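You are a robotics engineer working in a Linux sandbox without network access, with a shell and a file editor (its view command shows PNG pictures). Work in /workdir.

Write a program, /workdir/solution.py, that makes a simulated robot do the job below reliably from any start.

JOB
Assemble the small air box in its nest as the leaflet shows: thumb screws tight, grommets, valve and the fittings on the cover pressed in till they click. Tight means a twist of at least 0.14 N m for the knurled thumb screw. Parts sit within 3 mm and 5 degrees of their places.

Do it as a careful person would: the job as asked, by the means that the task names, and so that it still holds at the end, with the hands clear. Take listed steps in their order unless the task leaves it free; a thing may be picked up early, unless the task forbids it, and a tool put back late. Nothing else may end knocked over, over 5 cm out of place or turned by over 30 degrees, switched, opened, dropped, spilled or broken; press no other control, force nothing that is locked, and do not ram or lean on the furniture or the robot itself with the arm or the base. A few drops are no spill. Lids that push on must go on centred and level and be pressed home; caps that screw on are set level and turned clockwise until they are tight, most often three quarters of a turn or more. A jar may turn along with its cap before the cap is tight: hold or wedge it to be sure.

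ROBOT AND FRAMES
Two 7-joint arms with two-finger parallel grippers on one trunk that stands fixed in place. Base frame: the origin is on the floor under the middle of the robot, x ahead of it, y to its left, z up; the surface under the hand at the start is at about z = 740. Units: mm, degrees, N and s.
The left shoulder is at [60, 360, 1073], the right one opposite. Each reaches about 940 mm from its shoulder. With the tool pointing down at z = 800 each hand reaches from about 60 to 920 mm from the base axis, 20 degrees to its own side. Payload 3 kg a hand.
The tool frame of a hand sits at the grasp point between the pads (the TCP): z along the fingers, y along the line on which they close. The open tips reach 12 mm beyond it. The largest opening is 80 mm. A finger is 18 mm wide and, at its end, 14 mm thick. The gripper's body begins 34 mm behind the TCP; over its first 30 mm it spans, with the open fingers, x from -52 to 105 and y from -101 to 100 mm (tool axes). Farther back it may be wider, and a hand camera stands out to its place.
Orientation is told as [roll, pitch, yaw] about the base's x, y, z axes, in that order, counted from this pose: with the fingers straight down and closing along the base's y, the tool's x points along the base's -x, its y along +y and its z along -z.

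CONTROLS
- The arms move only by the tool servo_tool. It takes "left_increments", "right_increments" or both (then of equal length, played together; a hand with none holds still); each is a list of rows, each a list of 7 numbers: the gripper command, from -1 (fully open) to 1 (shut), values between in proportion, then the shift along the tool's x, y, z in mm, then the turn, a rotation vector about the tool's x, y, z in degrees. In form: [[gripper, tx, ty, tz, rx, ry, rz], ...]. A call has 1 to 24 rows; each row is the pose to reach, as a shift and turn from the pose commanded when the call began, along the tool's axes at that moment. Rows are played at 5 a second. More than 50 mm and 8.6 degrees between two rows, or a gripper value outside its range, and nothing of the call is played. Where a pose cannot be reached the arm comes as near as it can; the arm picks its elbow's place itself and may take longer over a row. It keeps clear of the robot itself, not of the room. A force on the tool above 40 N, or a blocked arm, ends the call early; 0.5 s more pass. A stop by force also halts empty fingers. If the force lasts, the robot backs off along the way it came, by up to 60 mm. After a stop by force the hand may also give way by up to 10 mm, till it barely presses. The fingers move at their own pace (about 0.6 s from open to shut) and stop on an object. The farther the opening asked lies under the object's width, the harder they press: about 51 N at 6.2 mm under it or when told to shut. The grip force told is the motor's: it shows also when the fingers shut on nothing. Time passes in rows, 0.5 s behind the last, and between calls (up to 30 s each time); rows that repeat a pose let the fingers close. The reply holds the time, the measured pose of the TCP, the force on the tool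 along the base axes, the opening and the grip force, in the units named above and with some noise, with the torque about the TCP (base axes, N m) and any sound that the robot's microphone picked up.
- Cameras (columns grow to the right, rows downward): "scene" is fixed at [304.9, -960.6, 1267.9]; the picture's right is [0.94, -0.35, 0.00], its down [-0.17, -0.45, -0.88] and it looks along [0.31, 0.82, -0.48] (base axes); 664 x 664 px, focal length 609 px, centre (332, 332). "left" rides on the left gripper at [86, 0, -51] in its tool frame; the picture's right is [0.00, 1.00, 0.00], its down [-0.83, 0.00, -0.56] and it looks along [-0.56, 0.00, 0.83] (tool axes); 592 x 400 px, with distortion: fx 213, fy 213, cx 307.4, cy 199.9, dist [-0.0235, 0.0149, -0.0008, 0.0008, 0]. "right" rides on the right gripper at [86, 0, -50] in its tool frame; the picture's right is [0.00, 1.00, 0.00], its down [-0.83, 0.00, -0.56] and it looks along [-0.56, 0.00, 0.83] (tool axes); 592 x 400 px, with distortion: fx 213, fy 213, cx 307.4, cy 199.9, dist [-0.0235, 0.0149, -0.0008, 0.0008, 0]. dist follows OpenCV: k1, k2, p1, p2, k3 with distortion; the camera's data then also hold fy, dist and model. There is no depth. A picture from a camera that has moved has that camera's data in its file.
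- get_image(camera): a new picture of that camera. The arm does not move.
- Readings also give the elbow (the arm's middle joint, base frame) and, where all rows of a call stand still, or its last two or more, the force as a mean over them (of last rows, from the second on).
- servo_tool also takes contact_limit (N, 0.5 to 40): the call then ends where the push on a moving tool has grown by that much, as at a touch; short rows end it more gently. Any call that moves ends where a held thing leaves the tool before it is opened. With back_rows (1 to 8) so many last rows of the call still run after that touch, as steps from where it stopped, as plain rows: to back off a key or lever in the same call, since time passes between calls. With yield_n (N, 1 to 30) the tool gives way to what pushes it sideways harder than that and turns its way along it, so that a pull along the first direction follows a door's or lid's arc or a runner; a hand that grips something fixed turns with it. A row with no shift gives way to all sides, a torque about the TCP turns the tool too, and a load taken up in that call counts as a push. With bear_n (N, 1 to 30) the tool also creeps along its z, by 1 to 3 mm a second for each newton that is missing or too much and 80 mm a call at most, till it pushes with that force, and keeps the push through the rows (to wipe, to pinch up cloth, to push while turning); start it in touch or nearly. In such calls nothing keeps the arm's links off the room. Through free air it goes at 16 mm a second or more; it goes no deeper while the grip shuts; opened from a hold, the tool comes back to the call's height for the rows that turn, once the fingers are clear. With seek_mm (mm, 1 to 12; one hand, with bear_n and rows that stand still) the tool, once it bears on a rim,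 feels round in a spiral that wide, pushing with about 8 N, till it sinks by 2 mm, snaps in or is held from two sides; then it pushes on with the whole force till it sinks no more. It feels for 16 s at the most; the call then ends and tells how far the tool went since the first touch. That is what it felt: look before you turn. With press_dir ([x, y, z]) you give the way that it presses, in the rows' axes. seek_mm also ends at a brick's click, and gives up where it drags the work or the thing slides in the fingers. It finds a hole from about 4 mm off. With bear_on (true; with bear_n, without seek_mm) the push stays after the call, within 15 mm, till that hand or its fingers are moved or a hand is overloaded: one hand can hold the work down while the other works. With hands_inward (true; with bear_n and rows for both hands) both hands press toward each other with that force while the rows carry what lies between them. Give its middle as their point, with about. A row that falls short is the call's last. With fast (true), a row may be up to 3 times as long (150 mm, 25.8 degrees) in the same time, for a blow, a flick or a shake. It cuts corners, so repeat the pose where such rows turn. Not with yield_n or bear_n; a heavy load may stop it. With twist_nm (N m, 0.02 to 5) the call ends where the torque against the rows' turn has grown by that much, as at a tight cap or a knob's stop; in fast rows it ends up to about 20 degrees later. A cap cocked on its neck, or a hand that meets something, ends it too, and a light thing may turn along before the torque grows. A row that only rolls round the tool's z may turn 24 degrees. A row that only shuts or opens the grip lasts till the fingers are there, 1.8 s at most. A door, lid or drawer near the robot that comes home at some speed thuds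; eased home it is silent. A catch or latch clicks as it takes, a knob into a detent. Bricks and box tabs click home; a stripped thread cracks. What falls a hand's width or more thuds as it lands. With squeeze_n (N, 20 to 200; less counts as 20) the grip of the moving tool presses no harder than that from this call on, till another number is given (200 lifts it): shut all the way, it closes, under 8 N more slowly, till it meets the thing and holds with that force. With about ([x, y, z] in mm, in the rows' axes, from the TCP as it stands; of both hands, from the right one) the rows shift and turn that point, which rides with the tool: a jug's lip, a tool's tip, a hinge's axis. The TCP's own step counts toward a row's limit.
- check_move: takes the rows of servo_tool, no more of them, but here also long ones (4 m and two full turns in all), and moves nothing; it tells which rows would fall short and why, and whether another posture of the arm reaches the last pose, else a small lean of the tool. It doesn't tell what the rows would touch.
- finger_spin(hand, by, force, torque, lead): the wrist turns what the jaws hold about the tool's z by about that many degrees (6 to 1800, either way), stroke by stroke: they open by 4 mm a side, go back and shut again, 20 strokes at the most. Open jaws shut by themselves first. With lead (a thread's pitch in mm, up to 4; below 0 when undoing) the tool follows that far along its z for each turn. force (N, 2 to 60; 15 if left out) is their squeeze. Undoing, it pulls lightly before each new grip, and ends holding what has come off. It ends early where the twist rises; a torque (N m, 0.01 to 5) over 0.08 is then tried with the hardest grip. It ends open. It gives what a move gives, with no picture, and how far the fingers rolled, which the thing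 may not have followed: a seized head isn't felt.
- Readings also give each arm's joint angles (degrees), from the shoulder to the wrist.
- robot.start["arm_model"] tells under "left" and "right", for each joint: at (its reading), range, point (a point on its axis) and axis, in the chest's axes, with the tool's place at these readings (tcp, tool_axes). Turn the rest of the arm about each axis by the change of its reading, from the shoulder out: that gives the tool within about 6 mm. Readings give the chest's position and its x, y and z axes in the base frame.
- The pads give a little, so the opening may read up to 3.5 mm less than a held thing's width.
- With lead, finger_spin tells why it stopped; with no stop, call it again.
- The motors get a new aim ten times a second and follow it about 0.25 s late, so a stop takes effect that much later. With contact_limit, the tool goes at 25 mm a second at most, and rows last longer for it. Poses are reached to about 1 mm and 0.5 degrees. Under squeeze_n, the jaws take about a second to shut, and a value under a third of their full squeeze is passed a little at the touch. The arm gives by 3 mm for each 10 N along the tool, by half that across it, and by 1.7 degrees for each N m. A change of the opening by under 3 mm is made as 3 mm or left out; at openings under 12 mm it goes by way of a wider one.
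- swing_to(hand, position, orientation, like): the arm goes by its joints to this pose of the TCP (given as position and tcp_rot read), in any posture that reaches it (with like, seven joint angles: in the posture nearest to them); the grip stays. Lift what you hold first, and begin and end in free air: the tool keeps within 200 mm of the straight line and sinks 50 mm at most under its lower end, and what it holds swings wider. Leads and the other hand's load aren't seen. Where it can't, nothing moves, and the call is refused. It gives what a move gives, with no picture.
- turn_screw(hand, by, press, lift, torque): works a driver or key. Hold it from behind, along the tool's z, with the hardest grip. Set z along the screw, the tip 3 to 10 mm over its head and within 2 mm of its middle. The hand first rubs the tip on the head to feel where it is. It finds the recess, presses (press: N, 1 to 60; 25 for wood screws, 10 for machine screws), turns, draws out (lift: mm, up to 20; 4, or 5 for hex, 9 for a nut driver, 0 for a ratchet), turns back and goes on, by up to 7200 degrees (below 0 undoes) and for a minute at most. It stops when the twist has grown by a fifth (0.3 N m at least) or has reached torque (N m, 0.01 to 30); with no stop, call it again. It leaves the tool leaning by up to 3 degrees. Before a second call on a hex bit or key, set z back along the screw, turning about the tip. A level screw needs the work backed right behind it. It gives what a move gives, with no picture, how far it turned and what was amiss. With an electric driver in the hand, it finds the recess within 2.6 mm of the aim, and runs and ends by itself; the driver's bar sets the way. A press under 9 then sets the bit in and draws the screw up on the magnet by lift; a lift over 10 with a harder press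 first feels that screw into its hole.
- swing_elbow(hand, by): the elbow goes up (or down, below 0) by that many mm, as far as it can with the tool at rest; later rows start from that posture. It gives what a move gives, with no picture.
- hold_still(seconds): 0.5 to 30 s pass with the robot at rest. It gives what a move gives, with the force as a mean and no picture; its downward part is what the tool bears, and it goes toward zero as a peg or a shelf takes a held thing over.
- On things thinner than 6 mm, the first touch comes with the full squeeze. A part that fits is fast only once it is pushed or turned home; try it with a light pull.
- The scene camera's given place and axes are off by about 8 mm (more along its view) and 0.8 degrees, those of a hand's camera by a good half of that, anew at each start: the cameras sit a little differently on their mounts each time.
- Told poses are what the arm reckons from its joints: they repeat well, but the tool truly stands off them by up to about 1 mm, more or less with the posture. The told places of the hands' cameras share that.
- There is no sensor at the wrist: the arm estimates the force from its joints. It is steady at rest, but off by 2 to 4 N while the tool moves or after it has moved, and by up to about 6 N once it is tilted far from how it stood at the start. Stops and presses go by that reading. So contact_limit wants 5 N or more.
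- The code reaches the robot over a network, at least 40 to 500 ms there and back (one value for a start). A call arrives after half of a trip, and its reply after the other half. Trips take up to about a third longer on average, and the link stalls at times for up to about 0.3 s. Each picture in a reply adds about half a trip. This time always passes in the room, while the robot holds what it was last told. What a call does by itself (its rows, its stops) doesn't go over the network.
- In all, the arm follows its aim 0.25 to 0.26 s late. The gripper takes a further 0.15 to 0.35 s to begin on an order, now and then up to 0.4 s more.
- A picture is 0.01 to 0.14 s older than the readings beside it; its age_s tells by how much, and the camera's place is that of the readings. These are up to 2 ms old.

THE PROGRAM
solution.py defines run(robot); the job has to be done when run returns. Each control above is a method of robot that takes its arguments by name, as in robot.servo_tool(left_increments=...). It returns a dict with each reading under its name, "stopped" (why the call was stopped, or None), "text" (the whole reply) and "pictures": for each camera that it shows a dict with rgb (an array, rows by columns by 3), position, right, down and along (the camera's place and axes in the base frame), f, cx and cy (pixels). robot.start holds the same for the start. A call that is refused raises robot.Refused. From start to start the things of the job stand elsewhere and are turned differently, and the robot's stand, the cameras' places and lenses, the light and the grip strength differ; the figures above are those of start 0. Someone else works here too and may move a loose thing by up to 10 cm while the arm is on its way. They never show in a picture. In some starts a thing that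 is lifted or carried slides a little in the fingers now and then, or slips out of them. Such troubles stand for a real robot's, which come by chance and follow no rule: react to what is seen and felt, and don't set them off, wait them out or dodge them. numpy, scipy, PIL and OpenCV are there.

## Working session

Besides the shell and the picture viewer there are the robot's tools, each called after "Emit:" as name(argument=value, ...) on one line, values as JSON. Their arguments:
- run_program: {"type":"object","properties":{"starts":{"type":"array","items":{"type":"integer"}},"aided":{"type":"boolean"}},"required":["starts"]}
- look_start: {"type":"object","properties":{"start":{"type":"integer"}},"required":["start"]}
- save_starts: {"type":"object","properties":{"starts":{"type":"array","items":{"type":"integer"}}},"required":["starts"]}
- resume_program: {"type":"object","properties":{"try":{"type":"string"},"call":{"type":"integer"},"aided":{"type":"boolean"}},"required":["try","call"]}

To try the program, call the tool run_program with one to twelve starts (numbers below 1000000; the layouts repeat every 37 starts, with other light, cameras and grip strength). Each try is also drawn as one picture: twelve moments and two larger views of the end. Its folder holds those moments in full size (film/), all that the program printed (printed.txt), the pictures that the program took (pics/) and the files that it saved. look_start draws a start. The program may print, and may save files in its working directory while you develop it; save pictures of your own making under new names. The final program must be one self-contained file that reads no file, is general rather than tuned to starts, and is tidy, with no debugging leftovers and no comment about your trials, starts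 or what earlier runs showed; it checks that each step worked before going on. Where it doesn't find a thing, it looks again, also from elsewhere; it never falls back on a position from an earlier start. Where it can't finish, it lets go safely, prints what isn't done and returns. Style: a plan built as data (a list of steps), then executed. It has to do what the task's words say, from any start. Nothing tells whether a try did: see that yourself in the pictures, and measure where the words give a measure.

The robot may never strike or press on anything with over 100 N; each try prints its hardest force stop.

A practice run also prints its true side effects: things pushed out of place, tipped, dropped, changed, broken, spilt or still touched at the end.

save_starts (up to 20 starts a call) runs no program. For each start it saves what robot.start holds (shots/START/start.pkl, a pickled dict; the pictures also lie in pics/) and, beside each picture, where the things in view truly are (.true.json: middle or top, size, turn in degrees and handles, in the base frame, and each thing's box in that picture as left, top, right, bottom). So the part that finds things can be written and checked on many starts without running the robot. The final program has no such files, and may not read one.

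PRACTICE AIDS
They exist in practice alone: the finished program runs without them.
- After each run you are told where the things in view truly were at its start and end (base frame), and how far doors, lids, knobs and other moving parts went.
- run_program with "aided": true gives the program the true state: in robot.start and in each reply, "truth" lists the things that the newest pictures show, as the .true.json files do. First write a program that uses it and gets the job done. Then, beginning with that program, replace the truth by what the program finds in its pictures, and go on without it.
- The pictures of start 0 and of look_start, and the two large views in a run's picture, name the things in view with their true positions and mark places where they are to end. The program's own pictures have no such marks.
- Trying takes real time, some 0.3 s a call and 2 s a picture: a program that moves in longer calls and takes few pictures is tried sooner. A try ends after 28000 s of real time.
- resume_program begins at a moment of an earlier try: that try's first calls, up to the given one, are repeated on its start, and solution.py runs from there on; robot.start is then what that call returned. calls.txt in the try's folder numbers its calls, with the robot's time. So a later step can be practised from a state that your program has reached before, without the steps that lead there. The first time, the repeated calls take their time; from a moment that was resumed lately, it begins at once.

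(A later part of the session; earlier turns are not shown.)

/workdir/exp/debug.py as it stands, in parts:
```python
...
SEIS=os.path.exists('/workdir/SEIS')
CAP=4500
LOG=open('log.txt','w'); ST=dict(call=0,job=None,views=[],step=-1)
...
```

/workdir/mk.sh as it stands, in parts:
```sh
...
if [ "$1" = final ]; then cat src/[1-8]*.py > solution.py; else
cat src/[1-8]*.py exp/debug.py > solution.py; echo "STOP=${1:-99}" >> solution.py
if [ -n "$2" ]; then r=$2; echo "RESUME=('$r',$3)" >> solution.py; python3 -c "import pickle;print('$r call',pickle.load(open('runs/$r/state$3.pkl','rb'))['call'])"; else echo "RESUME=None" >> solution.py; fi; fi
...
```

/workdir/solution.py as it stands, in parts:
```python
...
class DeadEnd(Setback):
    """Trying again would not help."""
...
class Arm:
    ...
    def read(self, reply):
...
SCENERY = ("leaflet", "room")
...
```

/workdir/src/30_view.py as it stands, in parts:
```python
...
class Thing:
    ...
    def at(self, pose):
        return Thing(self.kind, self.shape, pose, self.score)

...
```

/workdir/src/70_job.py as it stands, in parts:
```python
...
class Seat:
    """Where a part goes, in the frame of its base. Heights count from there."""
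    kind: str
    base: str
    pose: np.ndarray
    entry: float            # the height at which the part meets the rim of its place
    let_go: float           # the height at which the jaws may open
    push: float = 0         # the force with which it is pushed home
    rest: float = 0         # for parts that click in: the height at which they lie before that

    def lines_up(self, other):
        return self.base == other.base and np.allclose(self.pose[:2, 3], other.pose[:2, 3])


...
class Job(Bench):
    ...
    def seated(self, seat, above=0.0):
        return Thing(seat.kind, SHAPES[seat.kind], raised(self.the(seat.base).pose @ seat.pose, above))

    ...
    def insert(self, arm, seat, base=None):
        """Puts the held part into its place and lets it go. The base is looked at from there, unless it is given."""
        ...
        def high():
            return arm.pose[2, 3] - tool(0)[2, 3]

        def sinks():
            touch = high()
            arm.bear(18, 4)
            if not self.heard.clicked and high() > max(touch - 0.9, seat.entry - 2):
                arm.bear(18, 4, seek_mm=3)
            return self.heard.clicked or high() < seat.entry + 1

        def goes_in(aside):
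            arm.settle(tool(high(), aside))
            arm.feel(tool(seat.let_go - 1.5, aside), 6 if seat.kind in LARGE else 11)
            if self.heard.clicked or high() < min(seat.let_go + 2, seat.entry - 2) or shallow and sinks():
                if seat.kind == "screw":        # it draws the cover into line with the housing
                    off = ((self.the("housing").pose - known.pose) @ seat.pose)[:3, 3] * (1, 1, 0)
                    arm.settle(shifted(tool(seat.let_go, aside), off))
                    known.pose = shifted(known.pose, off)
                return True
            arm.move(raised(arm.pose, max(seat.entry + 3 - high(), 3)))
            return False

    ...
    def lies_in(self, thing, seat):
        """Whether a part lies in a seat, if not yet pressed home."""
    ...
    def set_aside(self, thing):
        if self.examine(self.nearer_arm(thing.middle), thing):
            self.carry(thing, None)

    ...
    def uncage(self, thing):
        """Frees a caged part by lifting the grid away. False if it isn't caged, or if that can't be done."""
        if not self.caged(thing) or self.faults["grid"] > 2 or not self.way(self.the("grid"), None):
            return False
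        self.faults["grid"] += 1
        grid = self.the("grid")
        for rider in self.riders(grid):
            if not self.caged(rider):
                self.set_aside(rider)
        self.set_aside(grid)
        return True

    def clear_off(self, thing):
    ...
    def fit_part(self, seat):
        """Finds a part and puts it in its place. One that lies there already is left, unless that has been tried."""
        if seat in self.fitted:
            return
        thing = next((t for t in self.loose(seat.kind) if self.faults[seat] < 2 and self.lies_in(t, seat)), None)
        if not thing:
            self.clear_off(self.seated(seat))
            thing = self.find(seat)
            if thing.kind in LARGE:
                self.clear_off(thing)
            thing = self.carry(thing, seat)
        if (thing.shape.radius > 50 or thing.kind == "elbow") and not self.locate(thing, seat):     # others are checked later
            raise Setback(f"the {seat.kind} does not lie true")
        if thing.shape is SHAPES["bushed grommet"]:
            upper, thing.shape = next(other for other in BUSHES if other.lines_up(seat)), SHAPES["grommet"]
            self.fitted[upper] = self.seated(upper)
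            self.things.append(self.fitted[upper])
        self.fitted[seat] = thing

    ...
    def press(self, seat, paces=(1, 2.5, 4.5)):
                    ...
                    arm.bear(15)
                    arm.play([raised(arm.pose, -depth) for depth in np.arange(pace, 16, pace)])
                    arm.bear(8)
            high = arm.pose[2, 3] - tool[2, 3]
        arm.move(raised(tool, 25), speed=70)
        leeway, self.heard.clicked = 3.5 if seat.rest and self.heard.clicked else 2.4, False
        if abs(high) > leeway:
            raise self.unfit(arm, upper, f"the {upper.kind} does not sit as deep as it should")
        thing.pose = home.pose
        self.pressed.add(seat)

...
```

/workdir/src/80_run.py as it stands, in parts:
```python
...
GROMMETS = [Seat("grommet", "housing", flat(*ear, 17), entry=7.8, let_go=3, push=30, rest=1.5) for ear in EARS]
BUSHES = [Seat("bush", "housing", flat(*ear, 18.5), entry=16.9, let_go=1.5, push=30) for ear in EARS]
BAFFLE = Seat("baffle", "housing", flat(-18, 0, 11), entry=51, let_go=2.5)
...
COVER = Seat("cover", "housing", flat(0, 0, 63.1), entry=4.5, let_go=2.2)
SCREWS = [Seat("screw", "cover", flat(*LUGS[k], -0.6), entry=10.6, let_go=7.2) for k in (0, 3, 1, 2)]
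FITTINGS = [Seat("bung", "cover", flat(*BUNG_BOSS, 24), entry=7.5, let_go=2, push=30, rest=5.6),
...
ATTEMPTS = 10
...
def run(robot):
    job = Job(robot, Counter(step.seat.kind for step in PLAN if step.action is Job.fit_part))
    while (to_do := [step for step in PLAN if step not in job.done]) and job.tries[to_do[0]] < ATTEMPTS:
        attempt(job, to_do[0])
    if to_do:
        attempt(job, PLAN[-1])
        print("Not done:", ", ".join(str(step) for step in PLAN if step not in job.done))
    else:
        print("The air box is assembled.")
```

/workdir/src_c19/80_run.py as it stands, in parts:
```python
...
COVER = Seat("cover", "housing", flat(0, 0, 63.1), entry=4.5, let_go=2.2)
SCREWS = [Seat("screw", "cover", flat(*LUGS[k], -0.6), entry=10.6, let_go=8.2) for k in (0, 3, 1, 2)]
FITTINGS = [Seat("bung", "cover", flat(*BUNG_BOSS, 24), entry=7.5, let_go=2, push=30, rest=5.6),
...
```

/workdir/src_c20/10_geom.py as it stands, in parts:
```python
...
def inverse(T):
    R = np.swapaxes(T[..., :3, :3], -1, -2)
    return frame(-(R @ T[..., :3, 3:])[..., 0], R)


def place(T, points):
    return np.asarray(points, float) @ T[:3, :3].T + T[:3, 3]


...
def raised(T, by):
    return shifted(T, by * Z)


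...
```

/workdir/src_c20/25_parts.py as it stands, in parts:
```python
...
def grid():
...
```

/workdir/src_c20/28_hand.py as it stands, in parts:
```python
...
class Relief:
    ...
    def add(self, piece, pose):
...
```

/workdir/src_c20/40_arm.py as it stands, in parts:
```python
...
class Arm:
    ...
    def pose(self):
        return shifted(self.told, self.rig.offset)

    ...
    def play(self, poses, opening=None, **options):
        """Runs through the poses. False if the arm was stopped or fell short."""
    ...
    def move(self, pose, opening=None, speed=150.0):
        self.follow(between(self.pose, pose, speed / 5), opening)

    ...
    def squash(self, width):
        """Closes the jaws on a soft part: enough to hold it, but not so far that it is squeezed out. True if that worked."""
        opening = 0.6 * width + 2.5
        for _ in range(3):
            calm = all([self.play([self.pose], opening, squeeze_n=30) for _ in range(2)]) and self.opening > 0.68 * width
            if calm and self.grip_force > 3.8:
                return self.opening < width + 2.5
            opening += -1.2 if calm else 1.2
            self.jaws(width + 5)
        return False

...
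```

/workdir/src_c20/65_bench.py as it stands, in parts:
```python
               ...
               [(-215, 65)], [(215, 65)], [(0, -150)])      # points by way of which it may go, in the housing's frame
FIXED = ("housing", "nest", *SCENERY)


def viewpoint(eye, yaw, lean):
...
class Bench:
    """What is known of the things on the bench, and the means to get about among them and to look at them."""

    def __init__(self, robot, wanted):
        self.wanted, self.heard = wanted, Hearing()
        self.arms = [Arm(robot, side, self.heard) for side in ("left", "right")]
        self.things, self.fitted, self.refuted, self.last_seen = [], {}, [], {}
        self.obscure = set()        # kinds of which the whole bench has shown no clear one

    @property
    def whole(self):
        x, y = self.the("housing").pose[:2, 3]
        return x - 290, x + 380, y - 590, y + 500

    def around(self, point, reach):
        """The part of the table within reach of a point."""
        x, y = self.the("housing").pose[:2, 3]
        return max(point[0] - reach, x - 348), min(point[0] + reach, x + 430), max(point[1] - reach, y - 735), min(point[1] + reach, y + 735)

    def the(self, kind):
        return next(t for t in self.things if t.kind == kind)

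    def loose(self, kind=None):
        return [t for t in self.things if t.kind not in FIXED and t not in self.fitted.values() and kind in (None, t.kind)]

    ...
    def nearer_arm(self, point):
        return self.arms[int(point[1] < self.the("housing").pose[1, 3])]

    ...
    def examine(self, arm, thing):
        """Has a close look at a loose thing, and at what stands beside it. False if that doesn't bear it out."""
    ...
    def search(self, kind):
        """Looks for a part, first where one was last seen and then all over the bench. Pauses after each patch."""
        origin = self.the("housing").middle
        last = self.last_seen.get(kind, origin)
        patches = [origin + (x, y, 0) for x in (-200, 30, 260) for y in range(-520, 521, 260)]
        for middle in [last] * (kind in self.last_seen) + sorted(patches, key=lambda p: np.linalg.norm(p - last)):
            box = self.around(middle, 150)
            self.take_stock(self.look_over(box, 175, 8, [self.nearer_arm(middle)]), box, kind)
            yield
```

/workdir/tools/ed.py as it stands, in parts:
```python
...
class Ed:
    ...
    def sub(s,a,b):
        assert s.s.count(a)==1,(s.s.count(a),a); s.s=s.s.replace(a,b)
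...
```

```bash
cd /workdir && ls runs/061_start165 runs/084_start600064; cat runs/061_start165/out.txt 2>/dev/null | cut -c1-150 | head -40; for d in runs/084*; do echo $d; grep -a "REL" $d/out.txt | awk '{for(i=1;i<=NF;i++) if($i ~ /^(base|shallow|fast|low|held|hold)$/){print; break}}' | cut -c1-150; done | head -170
```

```text
runs/061_start165:
calls.txt
film
film.png
out.txt
pics
printed.txt
solution.py

runs/084_start600064:
calls.txt
film
film.png
log.txt
looks.pkl
out.txt
pics
printed.txt
solution.py
VARIANT drop 1 14 1.5 2.6
first [1 0 0] sc 637,29,824t0y148 co 561,99,832t0y-90 gr 527,218,766t0y-137 594,-19,766t0y100 526,-18,766t0y-31
0 off2.5 e184 grip [0 0 0] lift [30 79 ?] JOLT pop [-1.1 -1.4 -0.6] sc 634,30,829t0y136 co 559,100,832t0y-91 gr 526,218,766t0y-137 579,-18,780t124y63 
      REL [0 0 ?] sc 637,29,824t0y136 co 560,100,832t0y-90 gr 526,218,766t0y-137 579,-18,780t124y63 526,-18,766t0y-31
1 off2.5 e52 grip [0 0 ?] lift [1 51 ?] JOLT [-0.6 -2.3  0.1] sc 639,32,830t1y121 co 561,100,832t0y-89 gr 525,217,766t0y-136 580,-18,780t125y64 527,-1
      REL [0 0 ?] sc 637,30,824t0y120 co 560,100,832t0y-90 gr 525,217,766t0y-136 580,-18,780t125y64 527,-19,766t0y-30
2 off2.0 e112 grip [0 0 ?] lift [87 68 ?] JOLT [-1.  -1.7 -0.2] sc 637,32,830t1y105 co 560,101,832t0y-90 gr 526,218,766t0y-137 578,-13,778t126y62 526,
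      REL [119 70 ?] JOLT sc 637,30,824t0y104 co 559,101,832t0y-90 gr 526,218,766t0y-137 560,-13,761t98y35 526,-18,766t0y-31
3 off2.0 e298 grip [12 6 ?] JOLT lift [1 14 ?] JOLT [-0.7 -0.6  0.3] sc 639,28,830t1y89 co 561,98,832t0y-90 gr 525,217,766t0y-136 526,-19,766t0y-30 
      REL [0 0 ?] sc 637,30,824t0y89 co 560,100,832t0y-90 gr 526,217,766t0y-136 527,-19,766t0y-30
4 off1.5 e198 grip [0 0 ?] lift [111 36 ?] JOLT pop [ 0.4 -1.7  0.5] sc 636,29,830t1y74 co 560,99,832t0y-90 gr 527,218,767t0y-135 526,-19,766t0y-31 
      REL [0 1 ?] sc 637,29,824t0y74 co 560,99,832t0y-90 gr 527,218,767t0y-135 526,-19,766t0y-31
5 off2.1 e271 grip [0 0 ?] lift [1 79 ?] JOLT [ 0.5 -1.9  0. ] sc 638,28,830t1y59 co 561,99,832t0y-90 gr 526,219,767t0y-134 526,-18,766t0y-31 
      REL [0 0 ?] sc 637,30,824t0y59 co 560,100,832t0y-90 gr 526,219,767t0y-134 526,-18,766t0y-31
6 off2.4 e119 grip [0 0 ?] lift [0 0 ?] [-1.  -1.1 -0.2] sc 636,32,830t0y44 co 558,100,832t0y-89 gr 525,218,767t0y-134 526,-18,766t0y-30 
      REL [1 4 ?] JOLT sc 637,30,824t0y78 co 560,99,832t0y-89 gr 526,218,767t0y-133 526,-18,766t0y-30
7 off2.0 e109 grip [0 0 ?] lift [0 0 ?] [ 0.7 -1.6  0. ] sc 636,32,830t1y63 co 559,100,832t0y-89 gr 525,218,767t0y-133 526,-18,766t0y-30 
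      REL [24 2 ?] JOLT sc 637,26,824t10y173 co 562,98,832t0y-90 gr 526,218,767t0y-134 526,-18,766t0y-31
8 off1.9 e48 grip [0 0 ?] lift [18 18 ?] JOLT [-0.4 -2.4  0. ] sc 637,30,830t1y161 co 559,100,832t0y-90 gr 527,218,767t0y-137 525,-18,766t0y-31 
      REL [0 0 ?] sc 637,30,824t0y161 co 559,100,832t0y-90 gr 527,218,767t0y-137 526,-18,766t0y-31
9 off1.8 e73 grip [0 0 ?] lift [0 9 ?] JOLT [-0.8 -1.7 -0.7] sc 638,32,830t1y146 co 560,100,832t0y-89 gr 526,218,767t0y-135 526,-18,766t0y-30 
      REL [1 3 ?] sc 637,30,824t0y149 co 560,100,832t0y-89 gr 526,218,767t0y-136 526,-18,766t0y-30
10 off1.8 e270 grip [0 0 ?] lift [1 1 ?] [-0.1 -1.1  0. ] sc 638,28,830t1y134 co 560,98,832t0y-90 gr 526,217,767t0y-137 526,-19,766t0y-30 
      REL [5 1 ?] JOLT sc 637,30,824t0y129 co 560,100,832t0y-89 gr 526,218,767t0y-145 527,-18,766t0y-30
11 off2.6 e175 grip [0 0 ?] lift [0 1 ?] [ 1.5 -2.7  1. ] sc 635,30,830t1y113 co 558,100,832t0y-90 gr 526,218,767t0y-145 526,-18,766t0y-30 
      REL [0 5 ?] JOLT sc 637,30,824t0y112 co 560,99,832t0y-90 gr 526,218,767t0y-145 526,-18,766t0y-30
12 off2.3 e346 grip [0 0 ?] lift [5 4 ?] JOLT [-0.3 -1.7  0.7] sc 640,30,830t1y99 co 561,99,832t0y-89 gr 525,218,767t0y-144 526,-19,766t0y-30 
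      REL [0 0 ?] sc 637,30,824t0y99 co 560,99,832t0y-90 gr 525,218,767t0y-144 526,-19,766t0y-30
13 off1.8 e195 grip [0 0 ?] lift [1 0 ?] [-0.6 -2.2 -0.6] sc 636,30,830t1y82 co 560,100,832t0y-90 gr 526,217,767t0y-144 526,-18,766t0y-31 
      REL [9 3 ?] JOLT sc 637,30,824t0y85 co 560,100,832t0y-90 gr 526,218,767t0y-144 526,-18,766t0y-31
runs/084_start600030
0 low e0.8 t0.8 REL[? ? 0]  grip[? 41 26]<stoppedinrow1(righthand):theheldthingleftthetool;> lift[? 74 6] move[? ? 2]pop,thud z826.0 [[637.0, -120.0, 
1 shallow e0.7 t1.9 REL[? ? 4]  grip[? ? 0] lift[? ? 0] move[? ? 0] z832.0 [[637.0, -120.0, 824.0]] [751, 766]
2 hold e0.5 t1.6 REL[? ? 0]  touch[? ? 0]<stoppedinrow5(lefthand):theforceonthetoolchanged> F[-5.9  5.2 21.3] grip[? ? 0] lift[? ? 0] move[? ? 0] z831
3 base e0.9 t1.8 REL[? ? 0]  grip[? ? 0]<stoppedinrow1(righthand):theheldthingleftthetool;> lift[? ? 12] move[? ? 0] z830.0 [[637.0, -121.0, 824.0]] [
4 fast e0.1 t0.7 REL[? ? 0]  grip[? ? 0] lift[? ? 0] move[? ? 0] z831.0 [[637.0, -120.0, 824.0]] [751, 766]
5 held e0.9 t1.7 REL[? ? 0]  grip[? ? 0]<stoppedinrow1(righthand):theheldthingleftthetool;> lift[? ? 1] move[? ? 0] z829.0 down[? ? 10] [[637.0, -120.
6 base e0.7 t0.2 REL[? ? 0]  grip[? ? 1] lift[? ? 0] move[? ? 0] z831.0 [[637.0, -120.0, 824.0]] [751, 766]
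7 hold e0.7 t1.4 REL[? ? 0]  touch[? ? 0]<stoppedinrow3(lefthand):theforceonthetoolchanged> F[-5.9  8.1 20.6] grip[? ? 0] lift[? ? 0] move[? ? 0] z831
runs/084_start600031
0 base e1.2 t1.2 REL[? 0 0]  grip[? 0 0] lift[? 3 20] move[? 0 0] z831.0 [[637.0, -21.0, 824.0]] [766, 766]
1 fast e0.7 t0.2 REL[? 0 0]  grip[? 0 0] lift[? 1 1] move[? 0 0] z831.0 [[637.0, -20.0, 824.0]] [766, 766]
2 shallow e0.7 t1.0 REL[? 0 0]  grip[? 0 0] lift[? 5 45] move[? 0 0] z832.0 [[637.0, -20.0, 824.0]] [766, 766]
3 hold e1.2 t2.0 REL[? 0 0]  touch[? 0 0]<stoppedinrow5(lefthand):theforceonthetoolchanged> F[-9.8  6.8 19.8] grip[? 0 0] lift[? 0 0] move[? 0 0] z831
4 low e0.3 t1.7 REL[? 0 2]  grip[? 0 0]<stoppedinrow1(righthand):theheldthingleftthetool;> lift[? 42 16] move[? 23 24] z827.0 [[637.0, -21.0, 824.0]] 
5 held e0.4 t0.7 REL[? 0 0]  grip[? 0 0] lift[? 0 0] move[? 0 0] z829.0 down[? 0 0] [[637.0, -20.0, 824.0]] [766, 766]
6 low e0.1 t1.3 REL[? 0 0]  grip[? 0 0]<stoppedinrow1(righthand):theheldthingleftthetool;> lift[? 0 3] move[? 0 0] z827.0 [[637.0, -20.0, 824.0]] [766
7 hold e0.6 t1.4 REL[? 0 0]  touch[? 9 6]<stoppedinrow4(lefthand):theforceonthetoolchanged><stoppedinrow3(lefthand):theforceonthetoolpassedi> F[-3.2  
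8 base e1.1 t1.7 REL[? 0 0]  grip[? 0 0] lift[? 0 0] move[? 0 0] z824.0 [[637.0, -20.0, 824.0]] [766, 766]
9 shallow e0.3 t0.9 REL[? 0 0]  grip[? 0 0] lift[? 0 0] move[? 2 42]<stoppedinrow2(righthand):theheldthingleftthetool;> z824.0 [[637.0, -20.0, 824.0]]
10 fast e0.8 t1.6 REL[? 0 0]  grip[? 0 0]<stoppedinrow1(righthand):theheldthingleftthetool;> lift[? 0 ?] move[? 31 4] z824.0 [[637.0, -20.0, 824.0]] [
11 held e0.3 t1.6 REL[? 0 0]  grip[? 0 0] lift[? 0 0] move[? ? ?] z828.0 down[? ? 0] [[637.0, -20.0, 824.0]] [766, 766]
12 base e0.8 t1.4 REL[? 3 0]  grip[? ? 0] lift[? ? 0] move[? ? ?] z827.0 [[637.0, -19.0, 824.0]] [766, 766]
runs/084_start600064
0 low e0.2 t1.6 REL[? 0 0]  grip[? 0 0]<stoppedinrow1(righthand):theheldthingleftthetool;> lift[? 64 0] move[? 0 0] z828.0 [[687.0, -20.0, 824.0]] [76
1 held e1.1 t0.9 REL[? 0 ?]  grip[? 0 0] lift[? 136 116] move[? 11 ?]pop z830.0 down[? 57 ?] [[687.0, -19.0, 824.0]] [751, 766]
2 fast e1.0 t0.1 REL[? 77 ?]  grip[? 0 ?] lift[? 58 ?] move[? 0 ?] z831.0 [[687.0, -21.0, 824.0]] [751, 766]
3 shallow e0.7 t1.1 REL[? 0 ?]  grip[? 0 ?] lift[? 0 ?] move[? 0 ?] z833.0 [[687.0, -20.0, 824.0]] [751, 766]
4 hold e0.6 t1.7 REL[? 0 ?]  touch[? 0 ?]<stoppedinrow5(lefthand):theforceonthetoolchanged> F[-7.4  4.8 21.5] grip[? 0 ?] lift[? 0 ?] move[? 0 ?] z831
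5 base e0.8 t2.0 REL[? 34 ?]<stoppedinrow1(lefthand):theforceonthetoolpassedi>  grip[? 0 ?] lift[? 0 ?] move[? 0 ?] z831.0 [[687.0, -21.0, 824.0]] [75
7 hold e0.2 t1.7 REL[? 52 ?]  touch[? 18 ?]<stoppedinrow2(lefthand):theforceonthetoolpassedi><stoppedinrow3(lefthand):theforceonthetoolchanged> F[-4.8
8 fast e0.8 t0.7 REL[? 0 ?]  grip[? 2 ?]<stoppedinrow1(lefthand):theforceonthetoolpassedi> lift[? 0 ?] move[? 0 ?] z832.0 [[687.0, -21.0, 824.0]] [751
9 low e0.7 t1.5 REL[? 0 ?]  grip[? 0 ?]<stoppedinrow1(righthand):theheldthingleftthetool;> lift[? 0 ?] move[? 0 ?] z826.0 [[687.0, -21.0, 824.0]] [751
10 shallow e0.3 t0.3 REL[? 0 ?]  grip[? 0 ?] lift[? 1 ?] move[? 0 ?] z832.0 [[687.0, -21.0, 824.0]] [751, 766]
11 base e0.7 t1.7 REL[? ? ?]  grip[? 36 ?] lift[? 0 ?] move[? ? ?] z832.0 [[690.0, -22.0, 822.0]] [751, 776]
runs/084_start600065
0 held e0.7 t0.2 REL[? 0 0]  grip[? 0 0]<stoppedinrow1(righthand):theheldthingleftthetool;> lift[? 141 55] move[? 0 0] z829.0 down[? 4 16] [[637.0, -6
1 hold e1.1 t0.4 REL[? 1 1]  touch[? 41 12]<stoppedinrow4(lefthand):theforceonthetoolchanged><stoppedinrow5(righthand):thearmwasblocked;thecomm> F[ 1.
2 fast e0.4 t0.8 REL[? 1 0]  grip[? 0 0]<stoppedinrow1(righthand):theheldthingleftthetool;> lift[? 1 0] move[? 0 0] z831.0 [[637.0, -70.0, 824.0]] [76
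3 shallow e0.6 t0.6 REL[? 1 0]  grip[? 0 0] lift[? 0 0] move[? 0 0] z832.0 [[637.0, -70.0, 824.0]] [766, 766]
4 base e0.4 t1.7 REL[? 1 1]  grip[? 0 0]<stoppedinrow1(righthand):theheldthingleftthetool;> lift[? 17 2] move[? 0 0] z831.0 [[637.0, -70.0, 824.0]] [7
5 low e0.9 t1.5 REL[? 0 0]  grip[? 0 0] lift[? 12 0] move[? 9 11] z827.0 [[637.0, -71.0, 824.0]] [766, 766]
6 fast e0.7 t1.4 REL[? 1 0]  grip[? 0 0]<stoppedinrow1(righthand):theheldthingleftthetool;> lift[? 0 10] move[? 0 0] z831.0 [[637.0, -70.0, 824.0]] [7
7 low e0.8 t1.3 REL[? 11 0]  grip[? 1 0]<stoppedinrow1(righthand):theheldthingleftthetool;> lift[? 1 2] move[? 0 0] z827.0 [[637.0, -70.0, 824.0]] [76
8 held e0.1 t1.5 REL[? 0 0]  grip[? 0 0]<stoppedinrow1(righthand):theheldthingleftthetool;> lift[? 19 4] move[? 0 0] z830.0 down[? 0 1] [[637.0, -71.0
9 hold e0.3 t0.9 REL[? 0 0]  touch[? 0 0]<stoppedinrow6(lefthand):theforceonthetoolchanged> F[-4.5  7.5 22.1] grip[? 0 2]<stoppedinrow1(lefthand):thef
10 shallow e0.3 t0.5 REL[? 0 0]  grip[? 0 1]<stoppedinrow1(righthand):theheldthingleftthetool;> lift[? 0 1] move[? 0 0] z832.0 [[637.0, -70.0, 824.0]]
11 base e0.3 t0.4 REL[? 0 0]  grip[? 0 0] lift[? 0 0] move[? 0 0] z831.0 [[637.0, -69.0, 824.0]] [766, 766]
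12 shallow e0.5 t2.0 REL[? 0 0]  grip[? 0 0] lift[? 0 2] move[? 0 0] z833.0 [[637.0, -70.0, 824.0]] [766, 766]
13 low e0.4 t0.5 REL[? 0 0]  grip[? 0 0]<stoppedinrow1(righthand):theheldthingleftthetool;> lift[? 0 0] move[? 0 0] z826.0 [[637.0, -70.0, 824.0]] [76
14 held e0.4 t1.6 REL[? 0 0]  grip[? 0 0] lift[? 0 1] move[? 0 0] z830.0 down[? 0 1] [[637.0, -69.0, 824.0]] [766, 766]
15 hold e0.1 t0.5 REL[? 0 0]  touch[? 0 0]<stoppedinrow11(lefthand):theforceonthetoolchanged> F[-4.5 11.2 17.9] grip[? 0 0]<stoppedinrow1(righthand):t
16 fast e0.0 t0.9 REL[? 0 0]  grip[? 0 0]<stoppedinrow1(righthand):theheldthingleftthetool;> lift[? 0 0] move[? 0 0] z831.0 [[637.0, -70.0, 824.0]] [7
17 base e0.4 t0.6 REL[? 0 0]  grip[? 0 0] lift[? 1 0] move[? 0 0] z831.0 [[637.0, -70.0, 824.0]] [766, 766]
18 base e0.6 t0.4 REL[? 1 5]  grip[? 0 0]<stoppedinrow1(righthand):theheldthingleftthetool;> lift[? 8 0] move[? 0 0] z830.0 [[637.0, -71.0, 824.0]] [7
19 low e1.2 t1.2 REL[? 19 5]  grip[? 0 0]<stoppedinrow1(righthand):theheldthingleftthetool;> lift[? 3 1] move[? 0 0] z826.0 [[637.0, -71.0, 824.0]] [7
20 hold e1.1 t1.4 REL[? 0 0]  touch[? 0 1]<stoppedinrow7(lefthand):theforceonthetoolchanged> F[-4.4  7.4 19.8] grip[? 0 0] lift[? 0 0] move[? 0 0] z83
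runs/084_start600067
0 fast e0.4 t1.4 REL[? 66 7]pop  grip[0 0 0] lift[0 0 0] move[0 0 1] z831.0 [[636.0, -120.0, 824.0]] [776, 766, 766]
1 hold e0.3 t1.6 REL[? 0 0]  touch[? 0 0]<stoppedinrow5(lefthand):theforceonthetoolchanged> F[-6.7  5.9 22. ] grip[? 1 0]<stoppedinrow1(righthand):the
2 low e0.3 t1.9 REL[? 0 0]  grip[? 84 21]<stoppedinrow1(righthand):theheldthingleftthetool;> lift[? 0 1] move[? 0 0] z829.0 [[637.0, -120.0, 824.0]] [
3 base e0.7 t1.7 REL[? 0 0]  grip[? 0 0] lift[? 0 5] move[? 0 0] z831.0 [[637.0, -120.0, 824.0]] [777, 766, 766]
4 held e0.7 t0.2 REL[? 0 0]  grip[? 0 0] lift[? 0 2] move[? 0 0] z830.0 down[? 0 3] [[637.0, -120.0, 824.0]] [777, 766, 766]
5 shallow e0.5 t0.4 REL[? 0 3]  grip[? 0 0] lift[? 5 1] move[? 0 0] z832.0 [[637.0, -120.0, 824.0]] [777, 766, 766]
6 low e0.4 t0.1 REL[? 0 0]  grip[? 0 0] lift[? 0 3] move[? 0 0] z827.0 [[637.0, -120.0, 824.0]] [777, 766, 766]
8 fast e0.6 t0.4 REL[? 2 1]  grip[? 0 0]<stoppedinrow3(lefthand):theforceonthetoolpassedi><stoppedinrow1(righthand):theheldthingleftthetool;> lift[? 0
9 base e0.9 t1.4 REL[? 0 0]  grip[? 0 0] lift[? 1 2] move[? 0 0] z831.0 [[637.0, -120.0, 824.0]] [776, 766, 766]
10 shallow e0.2 t1.8 REL[? 0 0]  grip[? 0 0] lift[? 1 2] move[? 0 0] z832.0 [[637.0, -120.0, 824.0]] [776, 766, 766]
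11 held e1.0 t0.7 REL[? 0 0]  grip[? 45 57]<stoppedinrow1(lefthand):theforceonthetoolpassedi> lift[? 4 5] move[? 0 0] z829.0 down[? 0 0] [[637.0, -120
12 shallow e0.6 t1.6 REL[? 0 0]  grip[? 0 0] lift[? 0 7] move[? 0 0] z831.0 [[637.0, -120.0, 824.0]] [752, 766, 766]
13 held e0.2 t0.0 REL[? 0 0]  grip[? 0 0]<stoppedinrow1(righthand):theheldthingleftthetool;> lift[? 0 3] move[? 0 0] z830.0 down[? 0 0] [[637.0, -120.
14 fast e0.8 t1.4 REL[? 2 2]  grip[? 0 0] lift[? 0 0] move[? 0 0] z830.0 [[637.0, -120.0, 824.0]] [752, 766, 766]
15 low e1.0 t1.0 REL[? 0 0]  grip[? 1 1] lift[? 1 1] move[? 0 0] z827.0 [[637.0, -120.0, 824.0]] [752, 766, 766]
runs/084_start600101
runs/084_start600102
0 low e1.1 t0.2 REL[? 27 ?]  grip[? 0 0] lift[? 54 ?]pop move[? 0 ?] z827.0 [[637.0, -70.0, 824.0]] [751, 766]
1 held e0.4 t1.2 REL[? 0 ?]  grip[? 0 ?]<stoppedinrow1(righthand):theheldthingleftthetool;> lift[? 7 ?] move[? 0 ?] z830.0 down[? 0 ?] [[637.0, -70.0,
2 fast e0.8 t0.1 REL[? 0 ?]  grip[? 0 ?] lift[? 72 ?] move[? 0 ?] z831.0 [[637.0, -70.0, 824.0]] [751, 766]
3 hold e0.3 t1.4 REL[? 0 ?]  touch[? 0 ?]<stoppedinrow5(lefthand):theforceonthetoolchanged> F[-4.   1.7 22.5] grip[? 0 ?] lift[? 0 ?] move[? 0 ?] z830
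4 base e1.0 t0.4 REL[? 0 ?]  grip[? 0 ?]<stoppedinrow1(righthand):theheldthingleftthetool;> lift[? 0 ?] move[? 0 ?] z831.0 [[637.0, -71.0, 824.0]] [75
5 shallow e0.1 t1.5 REL[? 0 ?]  grip[? 0 ?] lift[? 1 ?] move[? 0 ?] z832.0 [[637.0, -70.0, 824.0]] [751, 766]
8 hold e0.3 t1.1 REL[? ? ?]  touch[? ? ?]<stoppedinrow1(lefthand):theforceonthetoolpassedi> F[-4.6  2.2 20.8] grip[? ? ?]<stoppedinrow1(righthand):the
runs/084_start600138
0 base e1.2 t1.6 REL[0 0 0]  grip[0 1 0]<stoppedinrow1(righthand):theheldthingleftthetool;> lift[1 0 0] move[0 0 0] z831.0 [[687.0, -20.0, 824.0]] [76
1 hold e0.7 t1.3 REL[0 0 0]  touch[0 0 0]<stoppedinrow4(lefthand):theforceonthetoolchanged> F[-4.6  3.4 20.7] grip[0 0 0] lift[0 0 0] move[0 0 0] z831
2 fast e0.2 t1.5 REL[150 3 104]  grip[0 0 0] lift[0 0 0] move[0 0 0] z831.0 [[687.0, -21.0, 824.0]] [766, 766, 766]
3 shallow e0.6 t1.6 REL[0 0 0]  grip[0 0 0] lift[0 0 0] move[0 0 0] z832.0 [[687.0, -21.0, 824.0]] [766, 766, 766]
5 held e0.5 t0.7 REL[0 0 0]  grip[7 10 1]<stoppedinrow2(lefthand):theforceonthetoolpassedi> lift[0 1 7] move[0 0 0] z830.0 down[0 0 0] [[687.0, -21.0,
6 shallow e0.2 t0.4 REL[60 2 0]  grip[0 0 0]<stoppedinrow1(righthand):theheldthingleftthetool;> lift[144 3 9] move[79 7 6] z832.0 [[687.0, -21.0, 824.
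7 base e0.4 t0.8 REL[0 0 0]  grip[0 1 0]<stoppedinrow1(righthand):theheldthingleftthetool;> lift[0 1 1] move[0 0 0] z831.0 [[687.0, -20.0, 824.0]] [76
8 low e1.1 t0.4 REL[0 0 0]  grip[0 0 1] lift[0 0 1] move[1 4 0] z826.0 [[687.0, -20.0, 824.0]] [766, 766, 766]
9 fast e0.3 t1.0 REL[0 0 0]  grip[0 0 0] lift[0 2 0] move[0 0 0] z831.0 [[687.0, -19.0, 824.0]] [766, 766, 766]
10 hold e0.6 t1.7 REL[0 1 0]  touch[0 0 0]<stoppedinrow4(lefthand):theforceonthetoolchanged> F[-7.4  5.3 22.8] grip[0 1 0]<stoppedinrow1(righthand):th
12 fast e0.2 t0.6 REL[0 0 0]  grip[72 26 49]<stoppedinrow2(lefthand):theforceonthetoolpassedi> lift[0 0 0] move[0 0 0] z831.0 [[687.0, -21.0, 824.0]] 
13 base e0.1 t0.1 REL[0 0 0]  grip[0 0 0] lift[0 0 0] move[0 0 0] z831.0 [[687.0, -21.0, 824.0]] [766, 766, 766]
14 shallow e0.1 t1.2 REL[0 0 0]  grip[0 0 0] lift[0 0 0] move[0 0 0] z832.0 [[687.0, -21.0, 824.0]] [766, 766, 766]
15 held e0.7 t0.3 REL[0 0 0]  grip[0 0 0] lift[0 0 1] move[0 0 0] z829.0 down[0 0 0] [[687.0, -20.0, 824.0]] [766, 766, 766]
runs/084_start600139
0 low e0.4 t1.7 REL[? 0 0]  grip[0 0 0]<stoppedinrow1(righthand):theheldthingleftthetool;> lift[? 20 165]pop move[? 0 0] z827.0 [[637.0, -70.0, 824.0]
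1 held e1.0 t1.3 REL[? 0 0]  grip[? 0 0]<stoppedinrow1(righthand):theheldthingleftthetool;> lift[? 27 0] move[? 0 0] z830.0 down[? 22 72]pop [[637.0, 
2 fast e0.1 t0.0 REL[? 18 3]  grip[? 0 0] lift[? 0 0] move[? 0 0] z831.0 [[637.0, -70.0, 824.0]] [752, 767, 766]
3 hold e0.7 t1.8 REL[? 0 0]  touch[? 0 0]<stoppedinrow5(lefthand):theforceonthetoolchanged> F[-3.   5.8 21.4] grip[? 0 0]<stoppedinrow1(righthand):the
5 base e0.3 t1.4 REL[? 0 0]  grip[? 84 50]<stoppedinrow2(lefthand):theforceonthetoolpassedi> lift[? 8 3] move[? 0 0] z831.0 [[637.0, -70.0, 824.0]] [7
6 fast e0.8 t0.7 REL[? 2 3]  grip[? 18 1]<stoppedinrow1(righthand):theheldthingleftthetool;><stoppedinrow1(lefthand):theforceonthetoolpassedi> lift[? 
runs/084_start600175
0 base e0.8 t1.3 REL[? 0 ?]  grip[? 0 0] lift[? 160 ?]pop move[? 1 ?] z831.0 [[687.0, -20.0, 824.0]] [749, 766]
1 fast e0.2 t0.5 REL[? 42 ?]pop  grip[? 1 ?]<stoppedinrow1(righthand):theheldthingleftthetool;> lift[? 47 ?] move[? 0 ?] z831.0 [[687.0, -20.0, 824.0]
2 hold e0.7 t1.4 REL[? 0 ?]  touch[? 0 ?]<stoppedinrow6(lefthand):theforceonthetoolchanged> F[-7.9  3.5 21.8] grip[? 6 ?]<stoppedinrow1(lefthand):thef
3 shallow e0.0 t0.7 REL[? 0 ?]  grip[? 0 ?] lift[? 14 ?] move[? 0 ?] z832.0 [[687.0, -20.0, 824.0]] [749, 766]
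4 low e0.7 t1.0 REL[? 0 ?]  grip[? 0 ?] lift[? 3 ?] move[? 0 ?] z826.0 [[687.0, -20.0, 824.0]] [749, 766]
5 held e0.2 t1.3 REL[? 0 ?]  grip[? 0 ?]<stoppedinrow1(righthand):theheldthingleftthetool;> lift[? 6 ?] move[? 0 ?] z830.0 down[? 0 ?] [[687.0, -20.0,
6 fast e1.1 t1.1 REL[? 22 ?]  grip[? 0 ?] lift[? 2 ?] move[? 0 ?] z831.0 [[687.0, -20.0, 824.0]] [749, 766]
7 low e0.8 t1.1 REL[? 1 ?]  grip[? 0 ?] lift[? 1 ?] move[? 0 ?] z827.0 [[687.0, -20.0, 824.0]] [749, 766]
8 base e0.1 t1.8 REL[? 0 ?]  grip[? 0 ?] lift[? 3 ?] move[? 0 ?] z832.0 [[687.0, -20.0, 824.0]] [749, 766]
9 held e0.9 t0.7 REL[? 0 ?]  grip[? 0 ?]<stoppedinrow1(righthand):theheldthingleftthetool;> lift[? 1 ?] move[? 0 ?] z830.0 down[? 0 ?] [[687.0, -20.0,
10 shallow e0.7 t1.7 REL[? 0 ?]  grip[? 0 ?] lift[? 0 ?] move[? 0 ?] z832.0 [[687.0, -20.0, 824.0]] [749, 766]
11 hold e1.0 t1.2 REL[? 0 ?]<stoppedinrow1(lefthand):theforceonthetoolpassedi>  touch[? 0 ?]<stoppedinrow5(lefthand):theforceonthetoolchanged> F[-8.6 
12 held e1.1 t1.3 REL[? 18 ?]  grip[? 0 ?]<stoppedinrow1(righthand):theheldthingleftthetool;> lift[? 6 ?] move[? 0 ?] z830.0 down[? 5 ?] [[687.0, -20.
13 shallow e0.7 t1.4 REL[? 0 ?]  grip[? 0 ?] lift[? 1 ?] move[? 0 ?] z833.0 [[687.0, -20.0, 824.0]] [749, 766]
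14 low e0.5 t0.6 REL[? 0 ?]  grip[? 0 ?]<stoppedinrow1(righthand):theheldthingleftthetool;> lift[? 0 ?] move[? 0 ?] z825.0 [[687.0, -20.0, 824.0]] [74
15 base e0.3 t1.3 REL[? 20 ?]  grip[? 0 ?] lift[? 1 ?] move[? 0 ?] z831.0 [[687.0, -20.0, 824.0]] [749, 766]
16 fast e0.4 t0.2 REL[? 0 ?]  grip[? 0 ?] lift[? 4 ?] move[? 0 ?] z831.0 [[687.0, -20.0, 824.0]] [749, 766]
17 hold e0.2 t1.0 REL[? 0 ?]  touch[? 0 ?]<stoppedinrow6(lefthand):theforceonthetoolchanged> F[-8.1  3.9 21.1] grip[? 0 ?]<stoppedinrow1(righthand):th
18 shallow e0.6 t0.6 REL[? 16 ?]<stoppedinrow1(lefthand):theforceonthetoolpassedi>  grip[? 1 ?]<stoppedinrow1(righthand):theheldthingleftthetool;> lif
19 base e1.0 t1.5 REL[? 0 ?]  grip[? 0 ?] lift[? 0 ?] move[? 0 ?] z831.0 [[687.0, -20.0, 824.0]] [749, 766]
20 hold e1.1 t0.0 REL[? 0 ?]  touch[? 0 ?]<stoppedinrow3(lefthand):theforceonthetoolchanged> F[-10.7   4.9  20.8] grip[? 0 ?]<stoppedinrow1(righthand)
21 fast e0.5 t1.3 REL[? 0 ?]  grip[? 0 ?]<stoppedinrow1(righthand):theheldthingleftthetool;> lift[? 0 ?] move[? 0 ?] z832.0 [[687.0, -21.0, 824.0]] [7
22 held e1.0 t0.1 REL[? 0 ?]  grip[? 0 ?] lift[? 0 ?] move[? 0 ?] z829.0 down[? 0 ?] [[687.0, -21.0, 824.0]] [749, 766]
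23 low e0.6 t1.9 REL[? 1 ?]  grip[? 0 ?]<stoppedinrow1(righthand):theheldthingleftthetool;> lift[? 0 ?] move[? 0 ?] z826.0 [[687.0, -21.0, 824.0]] [74
```

```bash
cd /workdir && cp -r src src_c21
python3 - <<'E'
import sys; sys.path.insert(0,'tools')
from ed import Ed
with Ed('src/70_job.py') as e:
    e.sub('''    rest: float = 0         # for parts that click in: the height at which they lie before that
''','''    rest: float = 0         # for parts that click in: the height at which they lie before that
    spare: float = 2        # how far over the height for letting go the hand may be stopped with the part surely in
''')
    e.sub('''            if self.heard.clicked or high() < min(seat.let_go + 2, seat.entry - 2) or shallow and sinks():
                if seat.kind == "screw":''','''            if self.heard.clicked or high() < min(seat.let_go + seat.spare, seat.entry - 2) or shallow and sinks():
                if seat.kind == "bush" and high() > seat.let_go + 2:        # leaning fingers have met the grommet
                    arm.move(raised(arm.pose, 1.5))
                if seat.kind == "screw":''')
    e.sub('''        thing.pose = home.pose
        self.pressed.add(seat)''','''        thing.pose, self.fitted[seat].pose = home.pose, self.seated(seat).pose
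        self.pressed.add(seat)''')
    e.sub('''        """Finds a part and puts it in its place. One that lies there already is left, unless that has been tried."""
        if seat in self.fitted:
            return
        thing = next((t for t in self.loose(seat.kind) if self.faults[seat] < 2 and self.lies_in(t, seat)), None)
''','''        """Finds a part and puts it in its place. One that lies there already is left, unless that has been tried."""
        def may_be_latched(part):       # the whole box would come up with it
            return seat.rest and part.pose[2, 3] < self.seated(seat, 3).pose[2, 3]

        if seat in self.fitted:
            return
        thing = next((t for t in self.loose(seat.kind) if self.lies_in(t, seat) and (self.faults[seat] < 2 or may_be_latched(t))), None)
''')
    e.sub('''        self.set_aside(grid)
        return True
''','''        lay = inverse(grid.pose) @ thing.pose
        self.set_aside(grid)
        if thing in self.things and not self.examine(self.nearer_arm(thing.middle), thing):
            self.things += [thing.at(moved.pose @ lay) for moved in self.loose("grid")]     # it may have come along
            self.faults["grid"] = 3
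        return True
''')
with Ed('src/80_run.py') as e:
    e.sub('entry=16.9, let_go=1.5, push=30)','entry=16.9, let_go=1.5, push=30, spare=8)')
    e.sub('let_go=7.2)','let_go=8.2)')
with Ed('src/40_arm.py') as e:
    e.sub('''        opening = 0.6 * width + 2.5
        for _ in range(3):
            calm = all([self.play([self.pose], opening, squeeze_n=30) for _ in range(2)]) and self.opening > 0.68 * width
            if calm and self.grip_force > 3.8:
                return self.opening < width + 2.5
            opening += -1.2 if calm else 1.2
''','''        opening = 0.6 * width + 2.5
        for least in (3.8, 3.8, 3.5, 3.3):
            calm = all([self.play([self.pose], opening, squeeze_n=30) for _ in range(2)]) and self.opening > 0.68 * width
            if calm and self.grip_force > least:
                return self.opening < width + 2.5
            opening = opening - 1.2 if calm else min(opening + 1.2, 0.6 * width + 3.7)
''')
E
grep -n "def at\b" -A4 src/*.py | head -20; sed -n '/^def find_small/,/^def /p' src/50_find.py | head -70
```

```text
src/28_hand.py:71:    def at(self, points, within=0):
src/28_hand.py-72-        i, j = ((points[..., k] - self.corner[k] + 0.5).astype("i4").clip(0, self.heights.shape[k] - 1) for k in (0, 1))
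src/28_hand.py-73-        return self.grown(within)[i, j]
src/28_hand.py-74-
src/28_hand.py-75-    def spare(self, poses, points, within):
--
src/30_view.py:114:    def at(self, pose):
src/30_view.py-115-        return Thing(self.kind, self.shape, pose, self.score)
src/30_view.py-116-
src/30_view.py-117-    def hides(self, points, eye):
src/30_view.py-118-        back = inverse(self.pose)
def find_small(wanted, views, known, box, refuted=(), sought=None):
    """The small parts in a region, but for the refuted ones; wanted tells how many of each kind there are at most.
    If one kind is sought, it is also tried on the large things, where it may not stand out, and the others must show well."""
    def mark(view, uv):
        return sample(marks[view], uv, cv2.INTER_NEAREST)

    def coloured(view, uv):
        return np.where(mark(view, uv) > 0, has_colour(view.colours(uv), SMALL[kind]), mark(view, uv))

    def is_new(thing, taken):
        taken = taken + [t for t in refuted if t.kind == kind and thing.score < max(t.score + 0.08, 0.48)]
        return all(np.linalg.norm(t.middle - thing.middle) > 11 for t in taken)

    relief, points = Relief(known), lattice(box, [7, 13, 20, 45], 3.0)
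    points[..., 2] += relief.at(points) * (1, 1, 1, 0) + (0, 0, 0, TABLE)      # the last is for parts that stand up
    points = points[(points[..., 2] > relief.at(points)) & (Relief(t for t in known if t.kind in SCENERY).at(points) == TABLE)]
    marks, found = {view: strange(view, known) for view in views}, []
    points = points[vote(views, points, mark) > 0.3]
    for kind in sorted((k for k in wanted if wanted[k]), key=lambda k: k != sought):
        weights = vote(views, points, coloured) ** 3 * np.where(points[:, 2] == TABLE + 45, {"screw": 3, "baffle": 1}.get(kind, 0), 1)
        tries = [(centre, LIKELY if sought in (None, kind) else 0.45)
                 for centre in itertools.islice(spots(kind, points, weights), wanted[kind] + 20)]
        guesses, best = [], []
        for centre, least in tries + [(centre, CLEAR) for centre in comb(known, box) if kind == sought]:
            guesses += [t for t in [best_near(kind, centre, views, known + found, relief)] if t.score > least]
            best = []
            for thing in sorted(guesses, key=lambda t: -t.score):
                best += [thing] * is_new(thing, found + best)
            if sum(t.score > SURE.get(kind, 0.5) for t in best) >= wanted[kind]:
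                break
        for thing in best[:wanted[kind]]:
            found.append(thing)
            points = points[thing.shape.depth(place(inverse(thing.pose), points)) < -7]
    return found
```

```bash
cd /workdir && python3 - <<'E'
import sys; sys.path.insert(0,'tools')
from ed import Ed
with Ed('src/65_bench.py') as e:
    e.sub('''FIXED = ("housing", "nest", *SCENERY)
''','''FIXED = ("housing", "nest", *SCENERY)
PATIENCE = 7200                 # seconds after which the job is given up
''')
    e.sub('''    def around(self, point, reach):''','''    @property
    def overdue(self):
        return max(arm.reply["t"] for arm in self.arms) > PATIENCE

    def around(self, point, reach):''')
    e.sub('''            box = self.around(middle, 150)
''','''            if self.overdue:
                raise DeadEnd(f"the search for the {kind} takes too long")
            box = self.around(middle, 150)
''')
with Ed('src/80_run.py') as e:
    e.sub("job.tries[to_do[0]] < ATTEMPTS:","job.tries[to_do[0]] < ATTEMPTS and not job.overdue:")
with Ed('exp/debug.py') as e:
    e.sub("CAP=4500","CAP=PATIENCE=5600")
E
cat mk.sh; ./mk.sh; ls SEIS runs/stop 2>&1; python3 -c "
import ast;ast.parse(open('solution.py').read())"; python3 -m pyflakes solution.py 2>&1 | head; free -m; df -h /workdir | tail -1
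```

```text
#!/bin/bash
# mk.sh [STOP [RUN STEP]] builds a logging solution.py; mk.sh final builds the plain one
cd /workdir
if [ "$1" = final ]; then cat src/[1-8]*.py > solution.py; else
cat src/[1-8]*.py exp/debug.py > solution.py; echo "STOP=${1:-99}" >> solution.py
if [ -n "$2" ]; then r=$2; echo "RESUME=('$r',$3)" >> solution.py; python3 -c "import pickle;print('$r call',pickle.load(open('runs/$r/state$3.pkl','rb'))['call'])"; else echo "RESUME=None" >> solution.py; fi; fi
python3 -c "import solution" && python3 -m pyflakes solution.py 2>/dev/null | head
ls: cannot access 'SEIS': No such file or directory
ls: cannot access 'runs/stop': No such file or directory
python3.13: No module named pyflakes
               total        used        free      shared  buff/cache   available
Mem:            3984         472        3400          13         402        3512
Swap:              0           0           0
/dev/vda        252G   11G   71G  14% /
```

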